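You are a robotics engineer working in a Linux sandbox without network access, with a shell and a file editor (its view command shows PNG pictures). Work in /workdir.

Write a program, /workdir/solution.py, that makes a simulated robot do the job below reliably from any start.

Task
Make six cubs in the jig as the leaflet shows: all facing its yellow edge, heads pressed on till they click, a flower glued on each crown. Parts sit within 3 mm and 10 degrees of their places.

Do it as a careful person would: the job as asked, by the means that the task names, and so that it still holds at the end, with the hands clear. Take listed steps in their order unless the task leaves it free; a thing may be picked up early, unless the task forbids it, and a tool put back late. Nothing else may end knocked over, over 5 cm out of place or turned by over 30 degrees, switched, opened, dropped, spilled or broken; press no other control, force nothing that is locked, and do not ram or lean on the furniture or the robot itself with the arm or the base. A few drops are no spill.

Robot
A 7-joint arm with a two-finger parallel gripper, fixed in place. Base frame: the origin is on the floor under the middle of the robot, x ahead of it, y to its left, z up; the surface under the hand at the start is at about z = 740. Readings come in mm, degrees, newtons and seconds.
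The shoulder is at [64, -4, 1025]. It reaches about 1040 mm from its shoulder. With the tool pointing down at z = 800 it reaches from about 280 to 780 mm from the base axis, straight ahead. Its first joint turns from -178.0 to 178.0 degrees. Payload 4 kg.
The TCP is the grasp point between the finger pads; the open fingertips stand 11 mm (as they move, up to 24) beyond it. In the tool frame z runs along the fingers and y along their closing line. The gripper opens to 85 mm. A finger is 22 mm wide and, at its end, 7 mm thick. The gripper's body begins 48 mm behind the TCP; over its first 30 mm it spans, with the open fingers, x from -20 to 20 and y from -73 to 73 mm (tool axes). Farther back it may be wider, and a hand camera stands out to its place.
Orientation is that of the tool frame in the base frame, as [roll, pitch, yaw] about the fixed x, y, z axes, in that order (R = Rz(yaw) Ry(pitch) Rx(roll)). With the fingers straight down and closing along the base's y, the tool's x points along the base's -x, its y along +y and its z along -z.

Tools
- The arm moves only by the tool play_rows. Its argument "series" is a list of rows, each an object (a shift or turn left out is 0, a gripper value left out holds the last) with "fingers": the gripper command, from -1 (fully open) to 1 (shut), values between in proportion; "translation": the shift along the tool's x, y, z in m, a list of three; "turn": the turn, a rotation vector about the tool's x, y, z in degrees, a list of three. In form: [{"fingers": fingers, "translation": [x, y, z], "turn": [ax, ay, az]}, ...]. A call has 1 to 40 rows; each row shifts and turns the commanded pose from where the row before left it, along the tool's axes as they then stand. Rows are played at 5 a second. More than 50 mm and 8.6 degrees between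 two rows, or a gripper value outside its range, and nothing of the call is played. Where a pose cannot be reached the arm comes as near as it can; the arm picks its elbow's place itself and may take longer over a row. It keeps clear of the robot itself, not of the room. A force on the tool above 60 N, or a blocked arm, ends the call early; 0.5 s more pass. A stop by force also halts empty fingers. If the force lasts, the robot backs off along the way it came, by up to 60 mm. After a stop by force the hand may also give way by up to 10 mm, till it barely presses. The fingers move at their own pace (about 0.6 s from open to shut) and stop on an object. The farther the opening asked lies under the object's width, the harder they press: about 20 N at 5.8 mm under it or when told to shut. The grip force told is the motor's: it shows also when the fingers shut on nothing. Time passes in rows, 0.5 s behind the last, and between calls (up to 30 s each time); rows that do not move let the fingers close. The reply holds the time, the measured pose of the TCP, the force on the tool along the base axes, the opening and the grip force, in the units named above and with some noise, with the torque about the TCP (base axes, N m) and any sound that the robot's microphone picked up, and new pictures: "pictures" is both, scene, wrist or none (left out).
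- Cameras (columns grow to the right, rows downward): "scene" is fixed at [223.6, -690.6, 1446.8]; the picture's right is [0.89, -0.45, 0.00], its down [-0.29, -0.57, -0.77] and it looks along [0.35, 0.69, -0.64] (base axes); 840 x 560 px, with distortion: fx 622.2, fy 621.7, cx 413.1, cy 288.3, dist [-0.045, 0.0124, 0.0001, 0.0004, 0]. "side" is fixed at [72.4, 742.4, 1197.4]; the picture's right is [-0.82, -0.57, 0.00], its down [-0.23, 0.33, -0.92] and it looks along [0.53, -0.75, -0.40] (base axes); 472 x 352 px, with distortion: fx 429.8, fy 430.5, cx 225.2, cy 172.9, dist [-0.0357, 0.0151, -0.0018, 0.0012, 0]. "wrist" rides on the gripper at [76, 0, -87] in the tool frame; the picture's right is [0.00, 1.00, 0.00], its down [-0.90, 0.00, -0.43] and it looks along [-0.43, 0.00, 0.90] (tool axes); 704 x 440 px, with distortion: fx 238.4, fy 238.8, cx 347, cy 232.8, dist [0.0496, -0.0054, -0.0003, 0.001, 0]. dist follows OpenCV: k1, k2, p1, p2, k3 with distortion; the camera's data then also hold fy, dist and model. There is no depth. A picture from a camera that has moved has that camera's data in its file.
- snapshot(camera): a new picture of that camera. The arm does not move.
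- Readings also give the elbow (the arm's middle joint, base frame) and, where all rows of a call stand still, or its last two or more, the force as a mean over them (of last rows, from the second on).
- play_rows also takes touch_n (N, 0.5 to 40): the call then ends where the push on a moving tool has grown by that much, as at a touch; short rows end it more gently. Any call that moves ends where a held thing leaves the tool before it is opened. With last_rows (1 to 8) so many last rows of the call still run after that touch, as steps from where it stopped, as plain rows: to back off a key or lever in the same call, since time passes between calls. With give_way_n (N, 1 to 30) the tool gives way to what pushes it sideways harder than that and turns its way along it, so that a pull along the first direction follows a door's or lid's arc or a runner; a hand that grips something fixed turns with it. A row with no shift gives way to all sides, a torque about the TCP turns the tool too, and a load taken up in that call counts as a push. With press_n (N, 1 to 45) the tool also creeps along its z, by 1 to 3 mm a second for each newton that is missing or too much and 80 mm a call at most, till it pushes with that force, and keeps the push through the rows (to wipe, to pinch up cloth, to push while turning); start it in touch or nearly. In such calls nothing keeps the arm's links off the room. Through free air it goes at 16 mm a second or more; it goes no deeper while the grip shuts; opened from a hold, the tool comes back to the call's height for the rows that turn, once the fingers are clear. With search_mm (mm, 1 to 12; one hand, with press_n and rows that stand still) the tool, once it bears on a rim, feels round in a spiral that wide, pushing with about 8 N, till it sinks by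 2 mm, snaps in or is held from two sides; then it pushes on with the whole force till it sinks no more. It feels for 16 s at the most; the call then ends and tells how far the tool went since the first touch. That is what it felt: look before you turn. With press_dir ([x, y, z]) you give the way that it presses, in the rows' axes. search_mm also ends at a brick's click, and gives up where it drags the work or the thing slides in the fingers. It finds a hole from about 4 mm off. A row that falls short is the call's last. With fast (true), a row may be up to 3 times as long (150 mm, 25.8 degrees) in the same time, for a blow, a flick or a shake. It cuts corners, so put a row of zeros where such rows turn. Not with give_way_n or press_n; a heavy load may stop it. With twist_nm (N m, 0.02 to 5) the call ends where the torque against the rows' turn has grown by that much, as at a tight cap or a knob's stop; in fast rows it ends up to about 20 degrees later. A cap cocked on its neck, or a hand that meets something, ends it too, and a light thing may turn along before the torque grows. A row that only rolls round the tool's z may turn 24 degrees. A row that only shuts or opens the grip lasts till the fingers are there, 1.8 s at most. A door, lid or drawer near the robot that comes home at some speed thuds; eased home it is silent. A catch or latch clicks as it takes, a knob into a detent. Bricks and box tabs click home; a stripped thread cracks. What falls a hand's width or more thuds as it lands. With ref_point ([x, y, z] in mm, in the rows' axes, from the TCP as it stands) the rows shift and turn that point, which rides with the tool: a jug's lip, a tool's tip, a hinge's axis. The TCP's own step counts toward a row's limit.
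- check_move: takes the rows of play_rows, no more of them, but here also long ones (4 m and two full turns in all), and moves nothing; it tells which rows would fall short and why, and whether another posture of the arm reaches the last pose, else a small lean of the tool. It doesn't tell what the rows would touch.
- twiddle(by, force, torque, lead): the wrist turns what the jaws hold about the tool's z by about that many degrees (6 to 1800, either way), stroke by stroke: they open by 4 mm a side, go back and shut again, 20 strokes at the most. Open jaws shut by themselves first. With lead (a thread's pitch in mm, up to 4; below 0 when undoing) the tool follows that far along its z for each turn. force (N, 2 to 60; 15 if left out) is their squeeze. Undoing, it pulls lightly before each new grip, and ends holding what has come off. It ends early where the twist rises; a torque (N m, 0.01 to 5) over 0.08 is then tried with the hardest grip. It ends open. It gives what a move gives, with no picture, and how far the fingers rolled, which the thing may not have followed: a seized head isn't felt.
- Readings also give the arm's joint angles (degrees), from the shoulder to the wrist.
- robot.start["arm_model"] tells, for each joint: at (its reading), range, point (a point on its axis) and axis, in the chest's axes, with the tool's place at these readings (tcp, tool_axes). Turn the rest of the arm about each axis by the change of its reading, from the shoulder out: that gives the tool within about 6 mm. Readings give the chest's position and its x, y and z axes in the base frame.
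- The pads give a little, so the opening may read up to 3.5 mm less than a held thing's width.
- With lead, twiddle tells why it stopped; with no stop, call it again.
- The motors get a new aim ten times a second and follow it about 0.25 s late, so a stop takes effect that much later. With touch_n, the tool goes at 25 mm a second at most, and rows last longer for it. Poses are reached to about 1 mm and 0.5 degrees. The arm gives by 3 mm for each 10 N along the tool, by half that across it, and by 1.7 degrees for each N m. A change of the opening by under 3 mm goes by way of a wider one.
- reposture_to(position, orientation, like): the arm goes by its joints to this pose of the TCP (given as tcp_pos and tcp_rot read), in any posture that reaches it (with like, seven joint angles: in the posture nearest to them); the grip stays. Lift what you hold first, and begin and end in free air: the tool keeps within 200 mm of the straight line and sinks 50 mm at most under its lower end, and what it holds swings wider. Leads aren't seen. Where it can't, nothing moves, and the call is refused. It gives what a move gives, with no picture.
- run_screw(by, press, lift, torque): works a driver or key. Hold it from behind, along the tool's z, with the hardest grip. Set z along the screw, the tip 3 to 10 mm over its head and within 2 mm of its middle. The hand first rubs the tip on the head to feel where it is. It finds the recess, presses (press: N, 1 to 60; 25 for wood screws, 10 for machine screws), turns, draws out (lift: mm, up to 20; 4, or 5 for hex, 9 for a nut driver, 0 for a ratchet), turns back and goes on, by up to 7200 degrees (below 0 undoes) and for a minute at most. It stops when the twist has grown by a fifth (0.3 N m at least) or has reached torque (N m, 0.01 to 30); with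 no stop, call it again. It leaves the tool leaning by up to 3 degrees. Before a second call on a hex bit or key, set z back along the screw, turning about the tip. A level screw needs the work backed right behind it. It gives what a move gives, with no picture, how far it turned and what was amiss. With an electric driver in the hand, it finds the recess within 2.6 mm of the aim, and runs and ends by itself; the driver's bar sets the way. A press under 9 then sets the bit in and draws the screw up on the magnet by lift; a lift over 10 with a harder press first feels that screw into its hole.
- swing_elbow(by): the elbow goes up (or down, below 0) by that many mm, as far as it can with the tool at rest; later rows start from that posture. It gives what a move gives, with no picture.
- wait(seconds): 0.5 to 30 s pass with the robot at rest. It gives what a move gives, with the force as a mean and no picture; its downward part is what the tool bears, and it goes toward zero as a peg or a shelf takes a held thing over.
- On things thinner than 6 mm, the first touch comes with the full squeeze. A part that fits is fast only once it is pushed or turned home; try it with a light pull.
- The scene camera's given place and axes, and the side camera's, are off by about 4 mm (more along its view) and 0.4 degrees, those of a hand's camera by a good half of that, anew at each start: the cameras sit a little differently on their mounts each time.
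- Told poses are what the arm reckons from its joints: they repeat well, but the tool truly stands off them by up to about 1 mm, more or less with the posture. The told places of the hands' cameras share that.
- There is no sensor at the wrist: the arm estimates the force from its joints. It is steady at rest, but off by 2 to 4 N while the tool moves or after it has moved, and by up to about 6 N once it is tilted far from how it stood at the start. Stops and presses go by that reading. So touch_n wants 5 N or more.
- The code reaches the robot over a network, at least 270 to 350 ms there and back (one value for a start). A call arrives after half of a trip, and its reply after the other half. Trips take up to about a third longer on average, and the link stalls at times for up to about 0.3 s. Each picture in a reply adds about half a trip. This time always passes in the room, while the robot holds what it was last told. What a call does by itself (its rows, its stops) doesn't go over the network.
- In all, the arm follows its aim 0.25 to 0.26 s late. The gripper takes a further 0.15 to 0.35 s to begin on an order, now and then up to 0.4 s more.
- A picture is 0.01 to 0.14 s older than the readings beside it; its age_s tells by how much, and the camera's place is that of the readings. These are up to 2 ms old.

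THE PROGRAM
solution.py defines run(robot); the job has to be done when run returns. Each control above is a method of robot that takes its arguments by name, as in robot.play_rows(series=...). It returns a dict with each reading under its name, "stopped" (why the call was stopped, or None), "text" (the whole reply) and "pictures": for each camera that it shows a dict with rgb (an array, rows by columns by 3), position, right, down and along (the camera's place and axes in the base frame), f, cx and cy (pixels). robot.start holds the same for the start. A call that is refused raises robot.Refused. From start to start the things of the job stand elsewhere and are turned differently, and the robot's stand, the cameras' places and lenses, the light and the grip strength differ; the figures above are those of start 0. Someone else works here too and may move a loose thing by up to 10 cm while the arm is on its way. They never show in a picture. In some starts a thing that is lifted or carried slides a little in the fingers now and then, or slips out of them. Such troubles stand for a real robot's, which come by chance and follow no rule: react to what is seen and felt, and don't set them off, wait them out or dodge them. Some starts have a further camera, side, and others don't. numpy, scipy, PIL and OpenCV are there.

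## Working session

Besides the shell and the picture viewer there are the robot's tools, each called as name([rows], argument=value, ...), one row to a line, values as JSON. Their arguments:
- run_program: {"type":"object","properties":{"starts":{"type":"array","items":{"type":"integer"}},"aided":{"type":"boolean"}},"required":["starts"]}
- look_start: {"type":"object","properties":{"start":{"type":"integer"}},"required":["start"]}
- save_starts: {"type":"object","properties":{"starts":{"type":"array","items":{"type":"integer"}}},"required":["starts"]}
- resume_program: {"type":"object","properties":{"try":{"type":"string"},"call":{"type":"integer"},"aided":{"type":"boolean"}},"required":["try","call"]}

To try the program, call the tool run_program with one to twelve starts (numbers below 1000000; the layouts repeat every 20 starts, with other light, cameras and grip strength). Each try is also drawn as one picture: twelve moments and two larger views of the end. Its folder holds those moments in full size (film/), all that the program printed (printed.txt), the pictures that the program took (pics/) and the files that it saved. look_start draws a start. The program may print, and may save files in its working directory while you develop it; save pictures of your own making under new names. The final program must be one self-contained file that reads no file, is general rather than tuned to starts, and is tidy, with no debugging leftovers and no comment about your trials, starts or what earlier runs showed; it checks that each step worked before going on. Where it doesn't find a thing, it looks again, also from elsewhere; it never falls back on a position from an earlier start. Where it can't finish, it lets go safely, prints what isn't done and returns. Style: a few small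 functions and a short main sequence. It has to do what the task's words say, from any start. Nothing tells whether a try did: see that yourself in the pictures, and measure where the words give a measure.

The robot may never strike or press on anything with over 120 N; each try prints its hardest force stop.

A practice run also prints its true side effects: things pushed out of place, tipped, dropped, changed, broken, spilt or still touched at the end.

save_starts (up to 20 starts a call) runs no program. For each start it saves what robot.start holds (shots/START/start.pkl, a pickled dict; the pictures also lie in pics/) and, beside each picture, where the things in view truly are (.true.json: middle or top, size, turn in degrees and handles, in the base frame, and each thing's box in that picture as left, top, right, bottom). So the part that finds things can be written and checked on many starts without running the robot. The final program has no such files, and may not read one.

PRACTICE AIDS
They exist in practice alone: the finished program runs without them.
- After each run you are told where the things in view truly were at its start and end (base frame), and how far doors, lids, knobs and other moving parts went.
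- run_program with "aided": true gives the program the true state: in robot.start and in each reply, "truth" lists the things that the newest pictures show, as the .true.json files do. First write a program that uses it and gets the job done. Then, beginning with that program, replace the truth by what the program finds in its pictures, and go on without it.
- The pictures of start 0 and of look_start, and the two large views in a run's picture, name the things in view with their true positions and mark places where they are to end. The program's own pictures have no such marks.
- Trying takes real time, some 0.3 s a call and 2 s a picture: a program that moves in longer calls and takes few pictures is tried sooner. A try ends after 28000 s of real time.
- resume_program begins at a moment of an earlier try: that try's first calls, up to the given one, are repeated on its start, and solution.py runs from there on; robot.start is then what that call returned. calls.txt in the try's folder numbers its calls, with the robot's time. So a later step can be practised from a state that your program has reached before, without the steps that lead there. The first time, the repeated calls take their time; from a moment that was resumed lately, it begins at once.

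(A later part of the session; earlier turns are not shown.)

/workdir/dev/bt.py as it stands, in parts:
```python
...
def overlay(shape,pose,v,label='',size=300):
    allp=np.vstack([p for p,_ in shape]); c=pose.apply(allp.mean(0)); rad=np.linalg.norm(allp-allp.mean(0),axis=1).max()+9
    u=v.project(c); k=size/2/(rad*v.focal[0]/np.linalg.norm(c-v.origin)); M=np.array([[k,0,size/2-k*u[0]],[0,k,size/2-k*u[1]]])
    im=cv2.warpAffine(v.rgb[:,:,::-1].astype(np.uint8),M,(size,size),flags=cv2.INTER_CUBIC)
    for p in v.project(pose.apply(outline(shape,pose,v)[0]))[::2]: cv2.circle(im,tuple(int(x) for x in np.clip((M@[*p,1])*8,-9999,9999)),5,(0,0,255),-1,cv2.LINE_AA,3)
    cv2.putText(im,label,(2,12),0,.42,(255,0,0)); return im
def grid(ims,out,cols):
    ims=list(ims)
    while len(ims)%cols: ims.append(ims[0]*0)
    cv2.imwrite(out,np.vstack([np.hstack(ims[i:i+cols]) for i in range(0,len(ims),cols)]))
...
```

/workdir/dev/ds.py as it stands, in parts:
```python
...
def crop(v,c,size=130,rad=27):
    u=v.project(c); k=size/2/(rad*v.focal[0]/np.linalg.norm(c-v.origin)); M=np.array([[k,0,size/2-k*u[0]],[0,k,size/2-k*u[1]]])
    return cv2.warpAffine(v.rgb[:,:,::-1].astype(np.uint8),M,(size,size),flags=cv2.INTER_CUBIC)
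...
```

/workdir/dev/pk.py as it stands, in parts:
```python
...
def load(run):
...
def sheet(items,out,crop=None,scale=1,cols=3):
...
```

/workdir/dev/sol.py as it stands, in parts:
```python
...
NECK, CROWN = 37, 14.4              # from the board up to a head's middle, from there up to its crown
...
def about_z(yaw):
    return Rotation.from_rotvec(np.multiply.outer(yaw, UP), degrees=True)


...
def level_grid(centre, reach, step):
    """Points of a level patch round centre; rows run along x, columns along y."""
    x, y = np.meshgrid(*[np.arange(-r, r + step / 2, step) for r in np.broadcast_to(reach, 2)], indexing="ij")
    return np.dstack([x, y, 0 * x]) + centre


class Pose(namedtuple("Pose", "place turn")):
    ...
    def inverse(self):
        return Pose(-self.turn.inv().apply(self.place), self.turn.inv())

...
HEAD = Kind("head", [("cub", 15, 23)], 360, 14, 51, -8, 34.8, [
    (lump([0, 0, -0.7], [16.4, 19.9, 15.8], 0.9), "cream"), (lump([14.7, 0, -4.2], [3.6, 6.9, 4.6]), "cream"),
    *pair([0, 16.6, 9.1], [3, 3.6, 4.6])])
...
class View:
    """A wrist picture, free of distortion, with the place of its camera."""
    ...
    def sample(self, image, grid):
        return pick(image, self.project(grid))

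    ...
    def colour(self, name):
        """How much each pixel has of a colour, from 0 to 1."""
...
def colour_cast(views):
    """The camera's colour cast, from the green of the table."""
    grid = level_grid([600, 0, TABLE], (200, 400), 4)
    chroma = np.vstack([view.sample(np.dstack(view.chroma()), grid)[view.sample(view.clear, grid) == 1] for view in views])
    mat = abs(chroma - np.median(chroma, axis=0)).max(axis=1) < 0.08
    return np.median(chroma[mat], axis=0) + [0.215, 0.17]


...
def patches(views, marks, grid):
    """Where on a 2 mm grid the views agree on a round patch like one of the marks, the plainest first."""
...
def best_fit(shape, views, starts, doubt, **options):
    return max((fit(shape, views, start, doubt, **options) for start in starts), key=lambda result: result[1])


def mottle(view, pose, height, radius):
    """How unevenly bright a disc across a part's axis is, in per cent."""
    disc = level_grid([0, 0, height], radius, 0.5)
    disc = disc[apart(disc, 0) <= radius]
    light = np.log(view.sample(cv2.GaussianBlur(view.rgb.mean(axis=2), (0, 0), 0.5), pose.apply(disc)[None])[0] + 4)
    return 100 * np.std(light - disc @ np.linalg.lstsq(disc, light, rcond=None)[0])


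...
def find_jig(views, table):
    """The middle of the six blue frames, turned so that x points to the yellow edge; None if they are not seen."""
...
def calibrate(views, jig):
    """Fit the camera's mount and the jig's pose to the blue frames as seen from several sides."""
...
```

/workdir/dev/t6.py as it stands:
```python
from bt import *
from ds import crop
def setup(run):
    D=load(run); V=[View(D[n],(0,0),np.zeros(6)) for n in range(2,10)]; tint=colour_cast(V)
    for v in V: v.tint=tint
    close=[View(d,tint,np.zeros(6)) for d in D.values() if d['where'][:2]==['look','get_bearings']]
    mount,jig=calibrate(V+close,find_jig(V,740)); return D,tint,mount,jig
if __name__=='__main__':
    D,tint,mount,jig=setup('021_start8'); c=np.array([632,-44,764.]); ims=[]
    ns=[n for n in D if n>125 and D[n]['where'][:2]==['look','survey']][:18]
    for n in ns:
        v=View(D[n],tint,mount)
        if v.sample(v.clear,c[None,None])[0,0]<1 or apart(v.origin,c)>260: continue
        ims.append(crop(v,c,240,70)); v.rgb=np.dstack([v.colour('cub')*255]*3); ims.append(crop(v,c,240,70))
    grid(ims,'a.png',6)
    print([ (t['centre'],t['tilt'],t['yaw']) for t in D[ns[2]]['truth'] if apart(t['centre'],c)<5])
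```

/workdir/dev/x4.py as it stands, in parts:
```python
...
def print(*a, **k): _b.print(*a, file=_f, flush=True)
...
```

run_program(starts=[132,133,134,135,136,137,138,139,140,141,142,143])

```text
start 132: the program ran to its end; ended at 1217 s after 455 calls; force stops 0; side effects: none; picture: runs/026_start132/film.png
truly, at the start (base frame, mm): large cub body middle [594.0, 130.0, 759.0], turned -63.0 degrees; large flower middle [737.0, 39.0, 744.0], turned -100.0 degrees; large cub body middle [617.0, 289.0, 755.0], turned 170.0 degrees; large flower middle [782.0, -106.0, 744.0], turned -40.0 degrees; large cub body middle [477.0, 32.0, 755.0], turned 98.0 degrees; large flower middle [792.0, 185.0, 744.0], turned 86.0 degrees; large cub body middle [437.0, -43.0, 755.0], turned -96.0 degrees; large flower middle [384.0, -309.0, 744.0], turned -53.0 degrees; large cub body middle [759.0, 104.0, 755.0], turned -11.0 degrees; large flower middle [788.0, -59.0, 744.0], turned 74.0 degrees; large cub body middle [473.0, 127.0, 755.0], turned -63.0 degrees; large flower middle [790.0, -222.0, 744.0], turned 59.0 degrees; large cub head middle [412.0, -428.0, 754.0], turned -19.0 degrees; large cub head middle [750.0, -418.0, 754.0], turned 20.0 degrees; large cub head middle [673.0, -541.0, 754.0], turned 7.0 degrees; large cub head middle [451.0, -263.0, 754.0], turned 80.0 degrees
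truly, at the end (base frame, mm): large cub body middle [605.0, -45.0, 769.0], turned -90.0 degrees; large flower middle [606.0, -111.0, 809.0], turned -162.0 degrees; large cub body middle [543.0, -110.0, 769.0], turned -88.0 degrees; large flower middle [544.0, -47.0, 809.0], turned -90.0 degrees; large cub body middle [605.0, -110.0, 769.0], turned -89.0 degrees; large flower middle [605.0, -174.0, 809.0], turned -18.0 degrees; large cub body middle [543.0, -174.0, 769.0], turned -91.0 degrees; large flower middle [544.0, -110.0, 809.0], turned -18.0 degrees; large cub body middle [543.0, -47.0, 769.0], turned -90.0 degrees; large flower middle [605.0, -47.0, 809.0], turned 126.0 degrees; large cub body middle [605.0, -174.0, 769.0], turned -89.0 degrees; large flower middle [543.0, -174.0, 809.0], turned -162.0 degrees; large cub head middle [604.0, -174.0, 791.0], turned -89.0 degrees; large cub head middle [543.0, -110.0, 791.0], turned -89.0 degrees; large cub head middle [542.0, -174.0, 791.0], turned -89.0 degrees; large cub head middle [542.0, -47.0, 791.0], turned -90.0 degrees

start 133: the program ran to its end; ended at 3184 s after 814 calls; force stops 0; side effects: none; picture: runs/026_start133/film.png
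truly, at the start (base frame, mm): large cub body middle [830.0, 411.0, 755.0], turned 161.0 degrees; large flower middle [454.0, 264.0, 744.0], turned -71.0 degrees; large cub body middle [628.0, 274.0, 755.0], turned 34.0 degrees; large flower middle [694.0, 79.0, 748.0], turned -130.0 degrees; large cub body middle [501.0, 375.0, 755.0], turned 103.0 degrees; large flower middle [741.0, 344.0, 744.0], turned -130.0 degrees; large cub body middle [606.0, 537.0, 755.0], turned 150.0 degrees; large flower middle [700.0, 153.0, 748.0], turned 124.0 degrees; large cub body middle [467.0, 425.0, 755.0], turned 100.0 degrees; large flower middle [779.0, 78.0, 744.0], turned 114.0 degrees; large cub body middle [557.0, 447.0, 759.0], turned 31.0 degrees; large flower middle [784.0, 305.0, 744.0], turned -95.0 degrees; large cub head middle [739.0, -255.0, 754.0], turned 72.0 degrees; large cub head middle [453.0, -273.0, 754.0], turned 178.0 degrees; large cub head middle [604.0, -171.0, 758.0], turned 174.0 degrees; large cub head middle [455.0, -27.0, 754.0], turned -147.0 degrees
truly, at the end (base frame, mm): large cub body middle [543.0, 204.0, 769.0], turned -89.0 degrees; large flower middle [454.0, 264.0, 744.0], turned -71.0 degrees; large cub body middle [543.0, 75.0, 769.0], turned -90.0 degrees; large flower middle [694.0, 79.0, 748.0], turned -130.0 degrees; large cub body middle [605.0, 76.0, 769.0], turned -91.0 degrees; large flower middle [741.0, 344.0, 744.0], turned -130.0 degrees; large cub body middle [544.0, 140.0, 769.0], turned -90.0 degrees; large flower middle [700.0, 153.0, 748.0], turned 124.0 degrees; large cub body middle [605.0, 140.0, 769.0], turned -91.0 degrees; large flower middle [779.0, 78.0, 744.0], turned 114.0 degrees; large cub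 body middle [606.0, 204.0, 769.0], turned -91.0 degrees; large flower middle [784.0, 305.0, 744.0], turned -95.0 degrees; large cub head middle [605.0, 140.0, 791.0], turned -90.0 degrees; large cub head middle [453.0, -273.0, 754.0], turned 178.0 degrees; large cub head middle [605.0, 76.0, 791.0], turned -91.0 degrees; large cub head middle [543.0, 140.0, 791.0], turned -90.0 degrees
Stopped: no loose head is in sight. Not done: head 6, flower 1, flower 2, flower 3, flower 4, flower 5, flower 6

start 134: the program ran to its end; ended at 1280 s after 464 calls; force stops 0; side effects: none; picture: runs/026_start134/film.png
truly, at the start (base frame, mm): large cub body middle [747.0, 183.0, 755.0], turned 0.0 degrees; large flower middle [395.0, 122.0, 744.0], turned 114.0 degrees; large cub body middle [391.0, -64.0, 755.0], turned -45.0 degrees; large flower middle [698.0, -74.0, 748.0], turned 92.0 degrees; large cub body middle [651.0, 297.0, 755.0], turned -11.0 degrees; large flower middle [481.0, 95.0, 744.0], turned 164.0 degrees; large cub body middle [580.0, 280.0, 755.0], turned -134.0 degrees; large flower middle [656.0, -143.0, 744.0], turned 159.0 degrees; large cub body middle [743.0, 63.0, 755.0], turned -153.0 degrees; large flower middle [465.0, -103.0, 744.0], turned -126.0 degrees; large cub body middle [574.0, 79.0, 759.0], turned 96.0 degrees; large flower middle [765.0, -263.0, 744.0], turned 159.0 degrees; large cub head middle [419.0, -413.0, 754.0], turned 30.0 degrees; large cub head middle [616.0, -287.0, 758.0], turned -67.0 degrees; large cub head middle [807.0, -460.0, 754.0], turned -161.0 degrees; large cub head middle [476.0, -230.0, 754.0], turned -128.0 degrees
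truly, at the end (base frame, mm): large cub body middle [543.0, -110.0, 769.0], turned -90.0 degrees; large flower middle [544.0, -110.0, 809.0], turned 125.0 degrees; large cub body middle [543.0, -175.0, 769.0], turned -91.0 degrees; large flower middle [545.0, -46.0, 809.0], turned 54.0 degrees; large cub body middle [605.0, -173.0, 769.0], turned -90.0 degrees; large flower middle [544.0, -174.0, 809.0], turned 126.0 degrees; large cub body middle [604.0, -110.0, 769.0], turned -90.0 degrees; large flower middle [606.0, -173.0, 809.0], turned -163.0 degrees; large cub body middle [543.0, -46.0, 769.0], turned -90.0 degrees; large flower middle [606.0, -47.0, 809.0], turned -90.0 degrees; large cub body middle [605.0, -47.0, 769.0], turned -90.0 degrees; large flower middle [606.0, -110.0, 809.0], turned 126.0 degrees; large cub head middle [542.0, -110.0, 791.0], turned -91.0 degrees; large cub head middle [604.0, -47.0, 791.0], turned -90.0 degrees; large cub head middle [604.0, -110.0, 791.0], turned -90.0 degrees; large cub head middle [542.0, -175.0, 791.0], turned -90.0 degrees

start 135: the program ran to its end; ended at 1314 s after 492 calls; force stops 0; side effects: none; picture: runs/026_start135/film.png
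truly, at the start (base frame, mm): large cub body middle [777.0, 366.0, 755.0], turned -10.0 degrees; large flower middle [396.0, 368.0, 744.0], turned -137.0 degrees; large cub body middle [515.0, 518.0, 755.0], turned -24.0 degrees; large flower middle [647.0, -17.0, 744.0], turned -122.0 degrees; large cub body middle [501.0, 454.0, 755.0], turned -2.0 degrees; large flower middle [400.0, 85.0, 744.0], turned -61.0 degrees; large cub body middle [760.0, 287.0, 755.0], turned -70.0 degrees; large flower middle [738.0, 121.0, 748.0], turned 15.0 degrees; large cub body middle [422.0, 239.0, 755.0], turned -90.0 degrees; large flower middle [390.0, -130.0, 744.0], turned -57.0 degrees; large cub body middle [570.0, 344.0, 759.0], turned 103.0 degrees; large flower middle [788.0, 232.0, 744.0], turned -151.0 degrees; large cub head middle [551.0, -168.0, 758.0], turned 17.0 degrees; large cub head middle [610.0, -214.0, 758.0], turned 85.0 degrees; large cub head middle [749.0, -199.0, 754.0], turned -8.0 degrees; large cub head middle [656.0, -155.0, 758.0], turned -173.0 degrees
truly, at the end (base frame, mm): large cub body middle [605.0, 26.0, 769.0], turned -90.0 degrees; large flower middle [543.0, 154.0, 809.0], turned -162.0 degrees; large cub body middle [605.0, 90.0, 769.0], turned -89.0 degrees; large flower middle [607.0, 155.0, 809.0], turned -90.0 degrees; large cub body middle [543.0, 153.0, 769.0], turned -90.0 degrees; large flower middle [544.0, 90.0, 809.0], turned -91.0 degrees; large cub body middle [605.0, 154.0, 769.0], turned -90.0 degrees; large flower middle [607.0, 90.0, 809.0], turned -18.0 degrees; large cub body middle [543.0, 91.0, 769.0], turned -90.0 degrees; large flower middle [545.0, 26.0, 809.0], turned -17.0 degrees; large cub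 body middle [543.0, 26.0, 769.0], turned -91.0 degrees; large flower middle [606.0, 26.0, 809.0], turned -90.0 degrees; large cub head middle [605.0, 154.0, 791.0], turned -90.0 degrees; large cub head middle [604.0, 26.0, 791.0], turned -88.0 degrees; large cub head middle [604.0, 90.0, 791.0], turned -88.0 degrees; large cub head middle [542.0, 153.0, 791.0], turned -90.0 degrees

start 136: the program ran to its end; ended at 1382 s after 493 calls; force stops 0; side effects: none; picture: runs/026_start136/film.png
truly, at the start (base frame, mm): large cub body middle [662.0, 370.0, 759.0], turned -14.0 degrees; large flower middle [655.0, 219.0, 744.0], turned 117.0 degrees; large cub body middle [585.0, 492.0, 755.0], turned -25.0 degrees; large flower middle [612.0, 223.0, 744.0], turned -27.0 degrees; large cub body middle [664.0, 287.0, 759.0], turned -51.0 degrees; large flower middle [451.0, 170.0, 744.0], turned 4.0 degrees; large cub body middle [763.0, 447.0, 755.0], turned -146.0 degrees; large flower middle [399.0, 144.0, 744.0], turned -113.0 degrees; large cub body middle [433.0, 292.0, 755.0], turned 62.0 degrees; large flower middle [781.0, 79.0, 744.0], turned 62.0 degrees; large cub body middle [409.0, 487.0, 755.0], turned -60.0 degrees; large flower middle [699.0, 64.0, 748.0], turned 161.0 degrees; large cub head middle [664.0, -366.0, 754.0], turned 23.0 degrees; large cub head middle [424.0, -5.0, 754.0], turned -162.0 degrees; large cub head middle [499.0, -168.0, 754.0], turned 19.0 degrees; large cub head middle [569.0, -172.0, 758.0], turned 115.0 degrees
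truly, at the end (base frame, mm): large cub body middle [543.0, 90.0, 769.0], turned -90.0 degrees; large flower middle [606.0, 90.0, 809.0], turned -16.0 degrees; large cub body middle [605.0, 26.0, 769.0], turned -91.0 degrees; large flower middle [544.0, 25.0, 809.0], turned -89.0 degrees; large cub body middle [605.0, 155.0, 769.0], turned -90.0 degrees; large flower middle [543.0, 154.0, 809.0], turned -17.0 degrees; large cub body middle [543.0, 155.0, 769.0], turned -90.0 degrees; large flower middle [606.0, 26.0, 809.0], turned -163.0 degrees; large cub body middle [605.0, 89.0, 769.0], turned -90.0 degrees; large flower middle [543.0, 90.0, 809.0], turned 126.0 degrees; large cub body middle [543.0, 26.0, 769.0], turned -91.0 degrees; large flower middle [606.0, 154.0, 809.0], turned -162.0 degrees; large cub head middle [543.0, 26.0, 791.0], turned -92.0 degrees; large cub head middle [542.0, 90.0, 791.0], turned -89.0 degrees; large cub head middle [543.0, 155.0, 791.0], turned -92.0 degrees; large cub head middle [605.0, 26.0, 791.0], turned -91.0 degrees

start 137: the program ran to its end; ended at 1321 s after 508 calls; force stops 0; side effects: none; picture: runs/026_start137/film.png
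truly, at the start (base frame, mm): large cub body middle [648.0, 274.0, 759.0], turned -98.0 degrees; large flower middle [812.0, 261.0, 744.0], turned -34.0 degrees; large cub body middle [400.0, 316.0, 755.0], turned 70.0 degrees; large flower middle [654.0, -11.0, 744.0], turned 43.0 degrees; large cub body middle [584.0, 120.0, 755.0], turned -20.0 degrees; large flower middle [768.0, -174.0, 744.0], turned -155.0 degrees; large cub body middle [792.0, 72.0, 755.0], turned -179.0 degrees; large flower middle [672.0, 110.0, 744.0], turned 128.0 degrees; large cub body middle [580.0, 408.0, 755.0], turned -156.0 degrees; large flower middle [766.0, 134.0, 744.0], turned -140.0 degrees; large cub body middle [581.0, 190.0, 759.0], turned 111.0 degrees; large flower middle [744.0, -334.0, 744.0], turned -136.0 degrees; large cub head middle [363.0, -90.0, 754.0], turned 168.0 degrees; large cub head middle [638.0, -409.0, 754.0], turned -111.0 degrees; large cub head middle [456.0, -433.0, 754.0], turned -92.0 degrees; large cub head middle [671.0, -223.0, 758.0], turned -126.0 degrees
truly, at the end (base frame, mm): large cub body middle [543.0, -10.0, 769.0], turned -90.0 degrees; large flower middle [606.0, -74.0, 809.0], turned 54.0 degrees; large cub body middle [605.0, -74.0, 769.0], turned -90.0 degrees; large flower middle [605.0, 53.0, 809.0], turned 55.0 degrees; large cub body middle [605.0, 55.0, 769.0], turned -90.0 degrees; large flower middle [544.0, -11.0, 809.0], turned -162.0 degrees; large cub body middle [605.0, -10.0, 769.0], turned -89.0 degrees; large flower middle [605.0, -10.0, 809.0], turned -162.0 degrees; large cub body middle [543.0, -73.0, 769.0], turned -90.0 degrees; large flower middle [544.0, 54.0, 809.0], turned -162.0 degrees; large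 cub body middle [543.0, 54.0, 769.0], turned -90.0 degrees; large flower middle [544.0, -73.0, 809.0], turned -90.0 degrees; large cub head middle [605.0, -74.0, 791.0], turned -89.0 degrees; large cub head middle [542.0, -73.0, 791.0], turned -90.0 degrees; large cub head middle [542.0, -10.0, 791.0], turned -90.0 degrees; large cub head middle [543.0, 54.0, 791.0], turned -90.0 degrees

start 138: the program ran to its end; ended at 1254 s after 477 calls; force stops 0; side effects: none; picture: runs/026_start138/film.png
truly, at the start (base frame, mm): large cub body middle [464.0, 120.0, 755.0], turned -161.0 degrees; large flower middle [794.0, 145.0, 744.0], turned -80.0 degrees; large cub body middle [463.0, 367.0, 755.0], turned 12.0 degrees; large flower middle [761.0, 218.0, 744.0], turned 1.0 degrees; large cub body middle [630.0, 308.0, 759.0], turned 39.0 degrees; large flower middle [715.0, 93.0, 748.0], turned 4.0 degrees; large cub body middle [710.0, 256.0, 755.0], turned -84.0 degrees; large flower middle [453.0, -18.0, 744.0], turned 130.0 degrees; large cub body middle [565.0, 127.0, 755.0], turned -27.0 degrees; large flower middle [728.0, 178.0, 744.0], turned 78.0 degrees; large cub body middle [666.0, 399.0, 755.0], turned 173.0 degrees; large flower middle [774.0, -349.0, 744.0], turned 91.0 degrees; large cub head middle [643.0, -429.0, 754.0], turned -147.0 degrees; large cub head middle [421.0, -234.0, 754.0], turned 137.0 degrees; large cub head middle [652.0, -210.0, 758.0], turned 37.0 degrees; large cub head middle [408.0, -130.0, 754.0], turned -159.0 degrees
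truly, at the end (base frame, mm): large cub body middle [543.0, -10.0, 769.0], turned -89.0 degrees; large flower middle [605.0, -10.0, 809.0], turned -162.0 degrees; large cub body middle [543.0, 54.0, 769.0], turned -91.0 degrees; large flower middle [606.0, -74.0, 809.0], turned 54.0 degrees; large cub body middle [605.0, 54.0, 769.0], turned -90.0 degrees; large flower middle [606.0, 54.0, 809.0], turned 125.0 degrees; large cub body middle [605.0, -75.0, 769.0], turned -90.0 degrees; large flower middle [543.0, -74.0, 809.0], turned 126.0 degrees; large cub body middle [605.0, -10.0, 769.0], turned -91.0 degrees; large flower middle [544.0, 55.0, 809.0], turned 54.0 degrees; large cub body middle [543.0, -75.0, 769.0], turned -90.0 degrees; large flower middle [543.0, -10.0, 809.0], turned -18.0 degrees; large cub head middle [542.0, -75.0, 791.0], turned -90.0 degrees; large cub head middle [604.0, -10.0, 791.0], turned -90.0 degrees; large cub head middle [542.0, -10.0, 791.0], turned -89.0 degrees; large cub head middle [604.0, 54.0, 791.0], turned -90.0 degrees

start 139: the program ran to its end; ended at 1264 s after 474 calls; force stops 0; side effects: none; picture: runs/026_start139/film.png
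truly, at the start (base frame, mm): large cub body middle [369.0, 279.0, 755.0], turned -163.0 degrees; large flower middle [652.0, 250.0, 744.0], turned -107.0 degrees; large cub body middle [668.0, 354.0, 759.0], turned -33.0 degrees; large flower middle [648.0, 199.0, 744.0], turned 127.0 degrees; large cub body middle [441.0, 524.0, 755.0], turned -35.0 degrees; large flower middle [735.0, 222.0, 748.0], turned 14.0 degrees; large cub body middle [557.0, 341.0, 759.0], turned -156.0 degrees; large flower middle [654.0, 94.0, 744.0], turned 76.0 degrees; large cub body middle [363.0, 345.0, 755.0], turned -127.0 degrees; large flower middle [737.0, 330.0, 744.0], turned -31.0 degrees; large cub body middle [814.0, 386.0, 755.0], turned -11.0 degrees; large flower middle [785.0, 238.0, 744.0], turned -68.0 degrees; large cub head middle [525.0, -296.0, 754.0], turned 132.0 degrees; large cub head middle [375.0, -22.0, 754.0], turned 12.0 degrees; large cub head middle [563.0, -138.0, 758.0], turned -84.0 degrees; large cub head middle [593.0, -54.0, 758.0], turned 120.0 degrees
truly, at the end (base frame, mm): large cub body middle [543.0, 205.0, 769.0], turned -91.0 degrees; large flower middle [544.0, 204.0, 809.0], turned -89.0 degrees; large cub body middle [605.0, 204.0, 769.0], turned -91.0 degrees; large flower middle [606.0, 204.0, 809.0], turned 125.0 degrees; large cub body middle [605.0, 76.0, 769.0], turned -90.0 degrees; large flower middle [607.0, 140.0, 809.0], turned 53.0 degrees; large cub body middle [543.0, 140.0, 769.0], turned -92.0 degrees; large flower middle [606.0, 76.0, 809.0], turned 54.0 degrees; large cub body middle [543.0, 75.0, 769.0], turned -90.0 degrees; large flower middle [543.0, 76.0, 809.0], turned -162.0 degrees; large cub body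 middle [605.0, 140.0, 769.0], turned -90.0 degrees; large flower middle [543.0, 140.0, 809.0], turned -18.0 degrees; large cub head middle [543.0, 140.0, 791.0], turned -92.0 degrees; large cub head middle [542.0, 75.0, 791.0], turned -91.0 degrees; large cub head middle [604.0, 140.0, 791.0], turned -89.0 degrees; large cub head middle [542.0, 205.0, 791.0], turned -91.0 degrees

start 140: the program ran to its end; ended at 1548 s after 536 calls; force stops 0; side effects: none; picture: runs/026_start140/film.png
truly, at the start (base frame, mm): large cub body middle [703.0, 250.0, 759.0], turned -179.0 degrees; large flower middle [729.0, -33.0, 748.0], turned 48.0 degrees; large cub body middle [806.0, 329.0, 755.0], turned 12.0 degrees; large flower middle [789.0, 209.0, 744.0], turned -137.0 degrees; large cub body middle [547.0, 348.0, 755.0], turned -67.0 degrees; large flower middle [839.0, 104.0, 744.0], turned 167.0 degrees; large cub body middle [530.0, 422.0, 755.0], turned -16.0 degrees; large flower middle [448.0, 151.0, 744.0], turned -120.0 degrees; large cub body middle [610.0, 178.0, 755.0], turned 19.0 degrees; large flower middle [785.0, 273.0, 744.0], turned 130.0 degrees; large cub body middle [514.0, 92.0, 755.0], turned -94.0 degrees; large flower middle [417.0, -120.0, 744.0], turned 51.0 degrees; large cub head middle [493.0, -100.0, 754.0], turned -122.0 degrees; large cub head middle [645.0, -414.0, 754.0], turned -38.0 degrees; large cub head middle [710.0, -146.0, 758.0], turned 49.0 degrees; large cub head middle [620.0, -189.0, 758.0], turned 56.0 degrees
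truly, at the end (base frame, mm): large cub body middle [655.0, 40.0, 769.0], turned -89.0 degrees; large flower middle [594.0, -24.0, 809.0], turned 54.0 degrees; large cub body middle [655.0, -23.0, 769.0], turned -90.0 degrees; large flower middle [593.0, 103.0, 809.0], turned 126.0 degrees; large cub body middle [592.0, -25.0, 769.0], turned -90.0 degrees; large flower middle [656.0, -24.0, 809.0], turned 54.0 degrees; large cub body middle [593.0, 41.0, 769.0], turned -90.0 degrees; large flower middle [656.0, 40.0, 809.0], turned -163.0 degrees; large cub body middle [655.0, 103.0, 769.0], turned -90.0 degrees; large flower middle [593.0, 39.0, 809.0], turned -162.0 degrees; large cub body middle [593.0, 104.0, 769.0], turned -89.0 degrees; large flower middle [655.0, 103.0, 809.0], turned 55.0 degrees; large cub head middle [592.0, -25.0, 791.0], turned -90.0 degrees; large cub head middle [654.0, -23.0, 791.0], turned -90.0 degrees; large cub head middle [654.0, 40.0, 791.0], turned -90.0 degrees; large cub head middle [592.0, 104.0, 791.0], turned -90.0 degrees

start 141: the program ran to its end; ended at 1338 s after 486 calls; force stops 0; side effects: none; picture: runs/026_start141/film.png
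truly, at the start (base frame, mm): large cub body middle [807.0, 148.0, 755.0], turned 54.0 degrees; large flower middle [714.0, -148.0, 748.0], turned -82.0 degrees; large cub body middle [719.0, 60.0, 755.0], turned 48.0 degrees; large cub body middle [664.0, 294.0, 755.0], turned 42.0 degrees; large flower middle [734.0, 118.0, 744.0], turned -62.0 degrees; large cub body middle [484.0, 56.0, 755.0], turned -142.0 degrees; large flower middle [786.0, 50.0, 744.0], turned 10.0 degrees; large cub body middle [547.0, 200.0, 759.0], turned 178.0 degrees; large flower middle [646.0, -120.0, 744.0], turned 14.0 degrees; large cub body middle [438.0, 122.0, 755.0], turned 51.0 degrees; large flower middle [791.0, -115.0, 744.0], turned -170.0 degrees; large cub head middle [388.0, -427.0, 754.0], turned 51.0 degrees; large cub head middle [781.0, -482.0, 754.0], turned 47.0 degrees; large cub head middle [517.0, -564.0, 754.0], turned -94.0 degrees; large cub head middle [548.0, -432.0, 758.0], turned 106.0 degrees; large cub head middle [649.0, -412.0, 758.0], turned -160.0 degrees
truly, at the end (base frame, mm): large cub body middle [544.0, -174.0, 769.0], turned -90.0 degrees; large flower middle [544.0, -110.0, 809.0], turned -91.0 degrees; large cub body middle [543.0, -110.0, 769.0], turned -90.0 degrees; large flower middle [606.0, -47.0, 809.0], turned -162.0 degrees; large cub body middle [543.0, -47.0, 769.0], turned -90.0 degrees; large flower middle [545.0, -174.0, 809.0], turned -90.0 degrees; large cub body middle [605.0, -109.0, 769.0], turned -90.0 degrees; large flower middle [543.0, -47.0, 809.0], turned -18.0 degrees; large cub body middle [605.0, -47.0, 769.0], turned -90.0 degrees; large flower middle [606.0, -109.0, 809.0], turned -18.0 degrees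; large cub body middle [605.0, -174.0, 769.0], turned -90.0 degrees; large flower middle [606.0, -174.0, 809.0], turned 125.0 degrees; large cub head middle [542.0, -110.0, 791.0], turned -90.0 degrees; large cub head middle [604.0, -109.0, 791.0], turned -90.0 degrees; large cub head middle [542.0, -47.0, 791.0], turned -90.0 degrees; large cub head middle [605.0, -47.0, 791.0], turned -91.0 degrees

start 142: the program ran to its end; ended at 1282 s after 475 calls; force stops 0; side effects: none; picture: runs/026_start142/film.png
truly, at the start (base frame, mm): large cub body middle [716.0, 315.0, 755.0], turned -99.0 degrees; large flower middle [646.0, -29.0, 744.0], turned -81.0 degrees; large cub body middle [487.0, 239.0, 755.0], turned 114.0 degrees; large flower middle [648.0, -84.0, 744.0], turned 145.0 degrees; large cub body middle [604.0, 301.0, 759.0], turned -126.0 degrees; large flower middle [417.0, 7.0, 744.0], turned 56.0 degrees; large cub body middle [433.0, 270.0, 755.0], turned -42.0 degrees; large flower middle [694.0, 29.0, 748.0], turned 90.0 degrees; large cub body middle [481.0, 137.0, 755.0], turned 139.0 degrees; large flower middle [783.0, 58.0, 744.0], turned -175.0 degrees; large cub body middle [725.0, 158.0, 755.0], turned 179.0 degrees; large flower middle [485.0, -90.0, 744.0], turned -51.0 degrees; large cub head middle [420.0, -151.0, 754.0], turned -169.0 degrees; large cub head middle [471.0, -280.0, 754.0], turned -43.0 degrees; large cub head middle [491.0, -460.0, 754.0], turned 0.0 degrees; large cub head middle [608.0, -235.0, 758.0], turned 103.0 degrees
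truly, at the end (base frame, mm): large cub body middle [605.0, -11.0, 769.0], turned -90.0 degrees; large flower middle [605.0, 53.0, 809.0], turned -18.0 degrees; large cub body middle [605.0, 55.0, 769.0], turned -90.0 degrees; large flower middle [606.0, -10.0, 809.0], turned 125.0 degrees; large cub body middle [543.0, -10.0, 769.0], turned -90.0 degrees; large flower middle [545.0, -10.0, 809.0], turned 54.0 degrees; large cub body middle [605.0, -74.0, 769.0], turned -90.0 degrees; large flower middle [544.0, 54.0, 809.0], turned 125.0 degrees; large cub body middle [543.0, 53.0, 769.0], turned -90.0 degrees; large flower middle [606.0, -75.0, 809.0], turned -91.0 degrees; large cub body middle [543.0, -74.0, 769.0], turned -88.0 degrees; large flower middle [545.0, -75.0, 809.0], turned -19.0 degrees; large cub head middle [604.0, -74.0, 791.0], turned -90.0 degrees; large cub head middle [542.0, -10.0, 791.0], turned -91.0 degrees; large cub head middle [543.0, -74.0, 791.0], turned -88.0 degrees; large cub head middle [542.0, 53.0, 791.0], turned -90.0 degrees

start 143: the program ran to its end; ended at 1482 s after 513 calls; force stops 0; side effects: mould lower tipped; mould lower was pushed out of place; picture: runs/026_start143/film.png
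truly, at the start (base frame, mm): large cub body middle [549.0, 292.0, 759.0], turned -32.0 degrees; large flower middle [738.0, 225.0, 744.0], turned -31.0 degrees; large cub body middle [763.0, 294.0, 755.0], turned -112.0 degrees; large flower middle [651.0, 66.0, 744.0], turned -132.0 degrees; large cub body middle [386.0, 416.0, 755.0], turned 164.0 degrees; large flower middle [448.0, -46.0, 744.0], turned -158.0 degrees; large cub body middle [652.0, 302.0, 759.0], turned 3.0 degrees; large flower middle [550.0, 164.0, 744.0], turned -160.0 degrees; large cub body middle [591.0, 445.0, 755.0], turned -118.0 degrees; large flower middle [363.0, 96.0, 744.0], turned -27.0 degrees; large cub body middle [662.0, 367.0, 759.0], turned -86.0 degrees; large flower middle [417.0, -5.0, 744.0], turned 102.0 degrees; large cub head middle [620.0, -227.0, 758.0], turned 68.0 degrees; large cub head middle [405.0, -254.0, 754.0], turned 83.0 degrees; large cub head middle [608.0, -377.0, 754.0], turned 9.0 degrees; large cub head middle [669.0, -292.0, 758.0], turned 164.0 degrees
truly, at the end (base frame, mm): large cub body middle [605.0, 104.0, 769.0], turned -89.0 degrees; large flower middle [543.0, 104.0, 809.0], turned -18.0 degrees; large cub body middle [543.0, 105.0, 769.0], turned -90.0 degrees; large flower middle [605.0, 41.0, 809.0], turned -162.0 degrees; large cub body middle [543.0, -25.0, 769.0], turned -90.0 degrees; large flower middle [544.0, -24.0, 809.0], turned -162.0 degrees; large cub body middle [605.0, 40.0, 769.0], turned -90.0 degrees; large flower middle [605.0, 104.0, 809.0], turned 125.0 degrees; large cub body middle [543.0, 39.0, 769.0], turned -89.0 degrees; large flower middle [545.0, 39.0, 809.0], turned -18.0 degrees; large cub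 body middle [604.0, -23.0, 769.0], turned -90.0 degrees; large flower middle [606.0, -23.0, 809.0], turned 125.0 degrees; large cub head middle [542.0, 105.0, 791.0], turned -90.0 degrees; large cub head middle [604.0, -23.0, 791.0], turned -89.0 degrees; large cub head middle [542.0, 39.0, 791.0], turned -90.0 degrees; large cub head middle [605.0, 104.0, 791.0], turned -91.0 degrees
```

View /workdir/runs/026_start143/film.png

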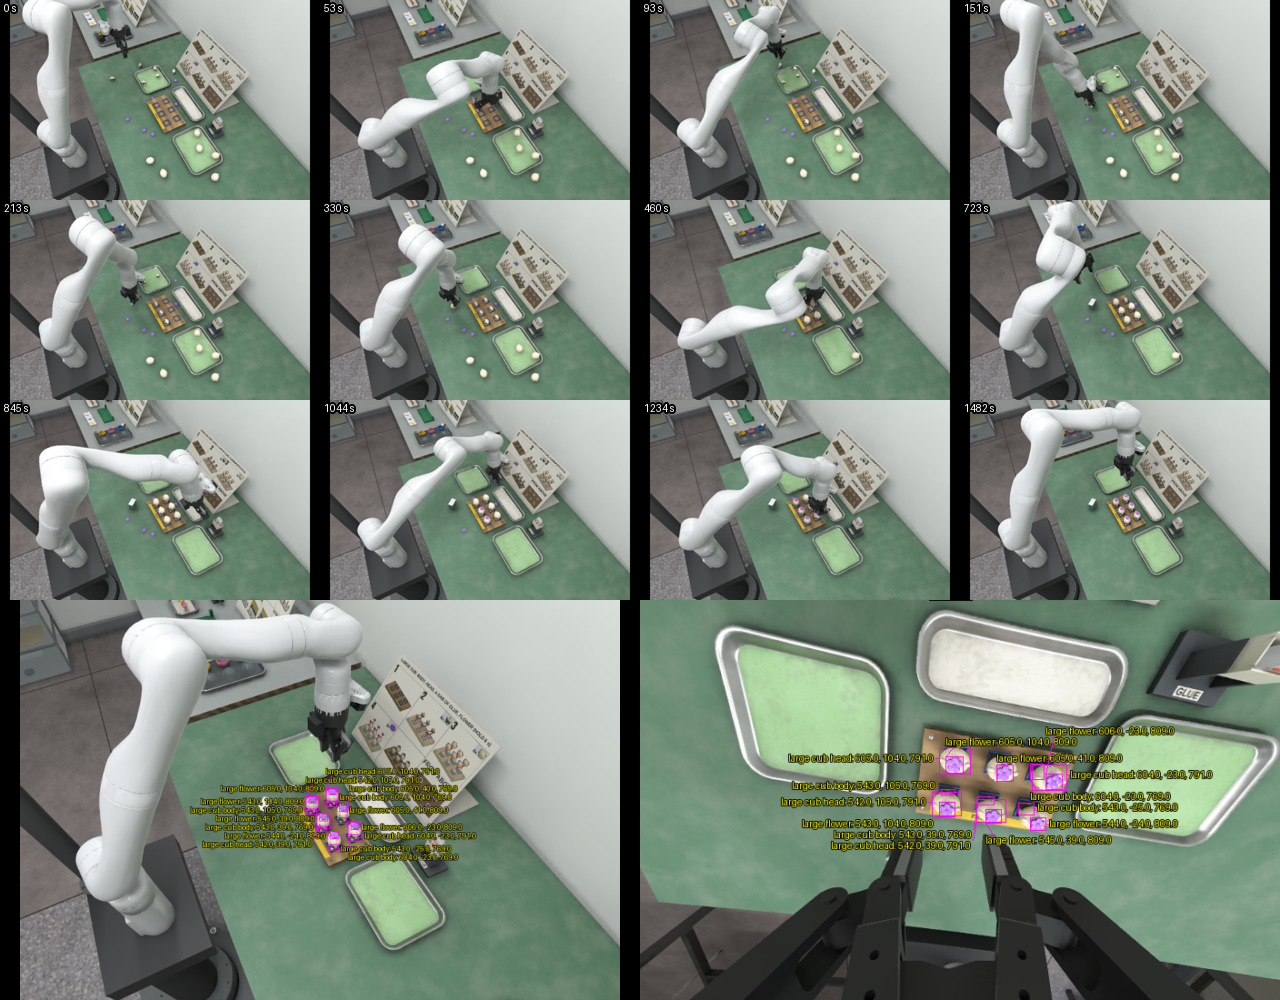

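```bash
cd /workdir/runs; ls 026_start133 026_start133/pics | head -20; ls 026_start133/pics | wc -l; head -5 026_start133/calls.txt | cut -c1-250; cat $(ls 026_start133/pics/*.json | sed -n 5p) | head -c 900
```

```text
026_start133:
calls.txt
film
film.png
pics
printed.txt
solution.py

026_start133/pics:
000_scene.json
000_scene.png
000_side.json
000_side.png
000_wrist.json
000_wrist.png
003_wrist.json
003_wrist.png
004_wrist.json
004_wrist.png
006_wrist.json
1238
1 9.6 s reposture_to
2 11.8 s play_rows
3 15.1 s play_rows
4 18.4 s play_rows
5 21.6 s play_rows
{"position": [505.6, -140.5, 1087.0], "right": [-0.0018, -1.0, 0.0018], "down": [-0.9034, 0.0024, 0.4288], "along": [-0.4288, -0.0008, -0.9034], "f": 238.4, "cx": 347.0, "cy": 232.8, "fy": 238.8, "dist": [0.0496, -0.0054, -0.0003, 0.001, 0], "model": "radial", "age_s": 0.125}
```

```bash
cd /workdir/dev; cat pk.py; cat > cl.py <<'E'
from t6 import *
import json,glob
CAM=Pose(np.array([76,0,-87.]),Rotation.from_matrix(np.array([[0,1,0],[-0.9034,0,-0.4288],[-0.4288,0,0.9034]]).T))
def loadc(run):
    D={}
    for f in sorted(glob.glob(f'/workdir/runs/{run}/pics/*_wrist.json'),key=lambda f:int(f.split('/')[-1].split('_')[0])):
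        p=json.load(open(f)); n=int(f.split('/')[-1].split('_')[0])
        T=Pose(np.array(p['position']),Rotation.from_matrix(np.column_stack([p[k] for k in ('right','down','along')])))*CAM.inverse()
        D[n]=dict(p=p,file=f[:-4]+'png',T=T)
    return D
def view(d,tint,mount,width=85):
    p=dict(d['p']); p['rgb']=cv2.imread(d['file'])[:,:,::-1].copy()
    return View(dict(pictures=dict(wrist=p),tcp_pos=d['T'].place,tcp_rot=d['T'].turn.as_euler('xyz',degrees=True),width=width),tint,mount)
def setupc(run):
    D=loadc(run); ns=list(D)[1:12]; V=[view(D[n],(0,0),np.zeros(6)) for n in ns[:8]]; tint=colour_cast(V)
    for v in V: v.tint=tint
    mount,jig=calibrate(V+[view(D[n],tint,np.zeros(6)) for n in ns[8:]],find_jig(V,740)); return D,tint,mount,jig
if __name__=='__main__':
    D=loadc(sys.argv[1]); a,b=int(sys.argv[2]),int(sys.argv[3])
    for n,d in list(D.items())[a:b]: print(n,d['T'].place.round(),round(d['T'].yaw),round(180-d['T'].lean),end=' | ')
E
python cl.py 026_start143 60 125
```

```text
import pickle,cv2,numpy as np,glob,sys
def load(run):
    out={}
    with open(glob.glob(f'/workdir/runs/{run}/pics.pkl')[0],'rb') as f:
        while True:
            try: d=pickle.load(f)
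            except EOFError: break
            for p in d['pictures'].values(): p['rgb']=cv2.imdecode(p['rgb'],1)
            out[d['n']]=d
    return out
def sheet(items,out,crop=None,scale=1,cols=3):
    ims=[]
    for lab,rgb in items:
        im=np.ascontiguousarray(rgb[:,:,::-1]).astype(np.uint8)
        if crop: im=im[crop[1]:crop[3],crop[0]:crop[2]]
        im=cv2.resize(im,None,fx=scale,fy=scale,interpolation=cv2.INTER_CUBIC)
        cv2.putText(im,str(lab),(3,16),0,.55,(0,0,255),2); ims.append(im)
    while len(ims)%cols: ims.append(ims[0]*0)
    cv2.imwrite(out,np.vstack([np.hstack(ims[i:i+cols]) for i in range(0,len(ims),cols)]))
if __name__=='__main__':
    D=load(sys.argv[1]); ns=[int(x) for x in sys.argv[2].split(',')]
    crop=eval(sys.argv[3]) if len(sys.argv)>3 else None
    sheet([(n,D[n]['pictures']['wrist']['rgb']) for n in ns],'/workdir/dev/a.png',crop,float(sys.argv[4]) if len(sys.argv)>4 else 1,int(sys.argv[5]) if len(sys.argv)>5 else 2)
169 [368. 140. 911.] 21 10 | 170 [426. 160. 827.] 27 0 | 175 [544. -23. 835.] 90 0 | 180 [543. -26. 843.] 90 1 | 181 [ 558. -344.  912.] -32 10 | 182 [ 607. -374.  828.] 9 0 | 188 [544.  41. 836.] -91 0 | 192 [543.  42. 844.] -91 2 | 193 [ 566. -207.  912.] -20 10 | 194 [ 619. -227.  827.] 68 0 | 200 [544. 105. 834.] -90 0 | 204 [542. 109. 842.] -90 4 | 205 [ 357. -219.  911.] -32 10 | 207 [ 404. -252.  827.] -97 0 | 212 [605. -23. 836.] 90 0 | 217 [603. -28. 843.] 91 4 | 218 [ 323. -145.  911.] -24 10 | 219 [ 374. -170.  827.] -15 0 | 224 [606.  39. 836.] 90 1 | 229 [604.  35. 844.] 90 3 | 230 [ 626. -576.  900.] -43 25 | 231 [ 552. -577.  909.] -46 15 | 232 [ 585. -569.  836.] -86 30 | 233 [ 542. -609.  836.] -6 30 | 234 [ 561. -594.  831.] -40 23 | 243 [ 550. -576.  906.] -46 15 | 244 [ 584. -570.  833.] -86 30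 | 245 [ 543. -610.  833.] -6 30 | 246 [ 582. -583.  830.] -82 23 | 255 [397. 191. 802.] 131 45 | 256 [367. 139. 912.] 20 10 | 258 [415. 140. 846.] -80 10 | 259 [404. 167. 845.] 121 10 | 260 [ 182. -551.  913.] -72 10 | 261 [179. 499. 911.] 70 10 | 263 [272. 589. 911.] 65 10 | 264 [372. 641. 844.] 19 10 | 265 [389. 630. 844.] 99 10 | 266 [ 430. -419. 1002.] 0 0 | 267 [ 429. -139. 1002.] 0 0 | 269 [ 429.  141. 1001.] 0 0 | 270 [ 429.  421. 1000.] 0 0 | 271 [619. 421. 999.] 0 20 | 272 [ 619.  141. 1000.] 0 20 | 273 [ 619. -139. 1001.] 0 20 | 274 [ 619. -419. 1001.] 0 20 | 275 [ 612. -156.  972.] -14 10 | 276 [ 617. -569.  904.] -43 20 | 277 [ 635. -563.  836.] -83 30 | 278 [ 598. -589.  836.] -23 30 | 280 [347. 136. 913.] 21 10 | 281 [376. 148. 912.] 21 10 | 282 [428. 149. 846.] -79 10 | 283 [416. 177. 846.] 121 10 | 287 [ 380. -449. 1000.] 0 0 | 288 [ 379. -224. 1000.] 0 0 | 289 [ 379.    1. 1000.] 0 0 | 290 [379. 225. 999.] 0 0 | 291 [ 379.  451. 1000.] 0 0 | 292 [ 639.  451. 1000.] 0 28 | 293 [ 639.  226. 1000.] 0 28 | 294 [639.   1. 999.] 0 28 | 295 [ 640. -224. 1000.] 0 28 | 296 [ 640. -450. 1000.] 0 28 | 297 [ 612. -162.  971.] -15 10 | 
```

```bash
cd /workdir/dev; python - <<'E'
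from cl import *
D=loadc('026_start143')
sheet([(n,cv2.imread(D[n]['file'])[:,:,::-1]) for n in (230,231,232,243,256,263,276,281)],'a.png',None,0.8,2)
D=loadc('026_start133')
for n,d in list(D.items())[66:110]: print(n,d['T'].place.round(),round(d['T'].yaw),round(180-d['T'].lean),end=' | ')
E
```

```text
155 [ 616. -421.  999.] 0 20 | 156 [611. -57. 970.] -6 10 | 158 [281. 258. 894.] 42 10 | 159 [510. 405. 911.] 39 10 | 160 [558. 447. 843.] 37 0 | 166 [607. 204. 827.] -84 0 | 170 [607. 204. 842.] -85 0 | 171 [ 382. -451. 1002.] 0 0 | 172 [ 381. -226. 1002.] 0 0 | 173 [ 382.   -0. 1001.] 0 0 | 175 [ 381.  225. 1001.] 0 0 | 176 [ 381.  450. 1000.] 0 0 | 177 [641. 449. 999.] 0 28 | 178 [ 641.  225. 1000.] 0 28 | 179 [ 642.   -1. 1001.] 0 28 | 180 [ 642. -226. 1001.] 0 28 | 181 [ 642. -450. 1001.] 0 28 | 183 [614. -55. 972.] -5 10 | 184 [ 183. -514.  914.] -71 10 | 185 [180. 494. 911.] 70 10 | 186 [ 590. -108.  911.] -10 10 | 188 [ 645. -117.  827.] -86 0 | 193 [546.  75. 836.] 90 0 | 197 [544.  72. 843.] 91 2 | 201 [ 553. -158.  911.] -16 10 | 202 [ 682. -170.  911.] -14 10 | 203 [ 735. -183.  827.] -13 8 | 212 [417. 137. 814.] 18 8 | 213 [367. 121. 911.] 18 10 | 214 [ 406. -241.  913.] -30 10 | 215 [ 431. -419. 1003.] 0 0 | 216 [ 430. -139. 1001.] 0 0 | 217 [ 430.  140. 1000.] 0 0 | 218 [429. 421. 999.] 0 0 | 220 [619. 421. 999.] 0 20 | 221 [ 619.  141. 1000.] 0 20 | 222 [ 621. -139. 1002.] 0 20 | 223 [ 621. -419. 1003.] 0 20 | 224 [613. -57. 972.] -5 10 | 225 [ 407. -240.  913.] -30 10 | 226 [270. 267. 894.] 45 10 | 227 [400. -24. 912.] -3 10 | 229 [456. -28. 828.] 33 0 | 234 [546. 140. 837.] 90 0 | 
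```

View /workdir/dev/a.png

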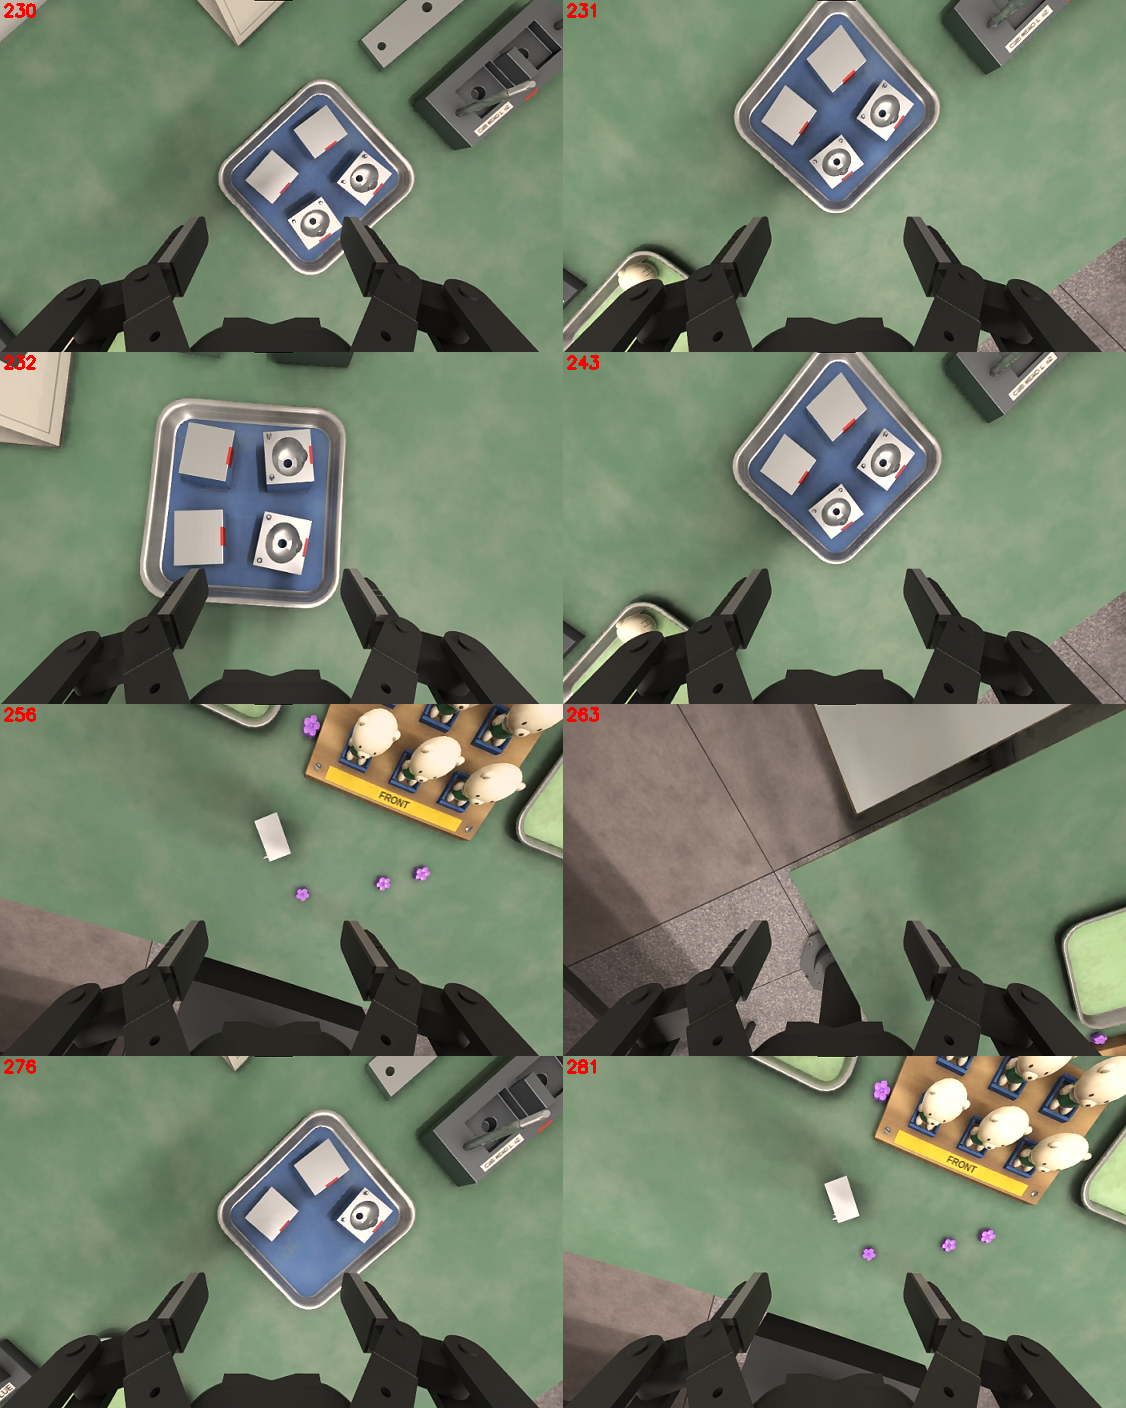

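```bash
cd /workdir/dev; cat > q1.py <<'E'
from cl import *
D,tint,mount,jig=setupc('026_start133'); print(tint,mount,jig.place); ims=[]
for n,c in ((214,[453,-273,756]),(225,[453,-273,756]),(186,None),(227,[455,-27,756])):
    v=view(D[n],tint,mount)
    if c is None: continue
    c=np.array(c,float); g=level_grid(c,130,2); sp=patches([v],HEAD.marks,g); print(n,sp)
    starts=[Pose(c,about_z(y)) for y in range(0,360,24)]
    p,s=best_fit(HEAD.shape,[v],starts,[5,5,.3,.01,.01,20],reaches=(8,5,3.5,2.5,2,1.5)); print(p.place,p.yaw,s,mottle(v,p,CROWN,10),v.sample(v.colour('shirt'),level_grid(c,13,1)).mean(),v.sample(v.colour('shirt'),level_grid(c,30,1)).mean())
    ims+= [overlay(HEAD.shape,p,v,'',260),crop(v,c,260,70)]
    for k in ('cub','shirt'):
        w=view(D[n],tint,mount); w.rgb=np.dstack([v.colour(k)*255]*3); ims.append(crop(w,c,260,70))
grid(ims,'a.png',4)
E
python q1.py
```

```text
[ 0.1 -0.1] [ 0.6  1.5 -0.3  0.1 -0.1  0.1] [574.8 139.7 759.5]
214 []
[ 453.9 -274.7  756. ] 88.65625928867365 0.6839022328849834 0.6409617732153743 0.0 0.0
225 []
[ 454.  -274.9  756. ] 88.68440004660916 0.7048489994216537 0.5865483552528965 0.0 0.0
227 [array([553.,  79., 756.]), array([459., -27., 756.])]
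[455.7 -27.8 756. ] 122.62180435178142 0.7749381506021719 1.0391093070771662 0.0 0.0
```

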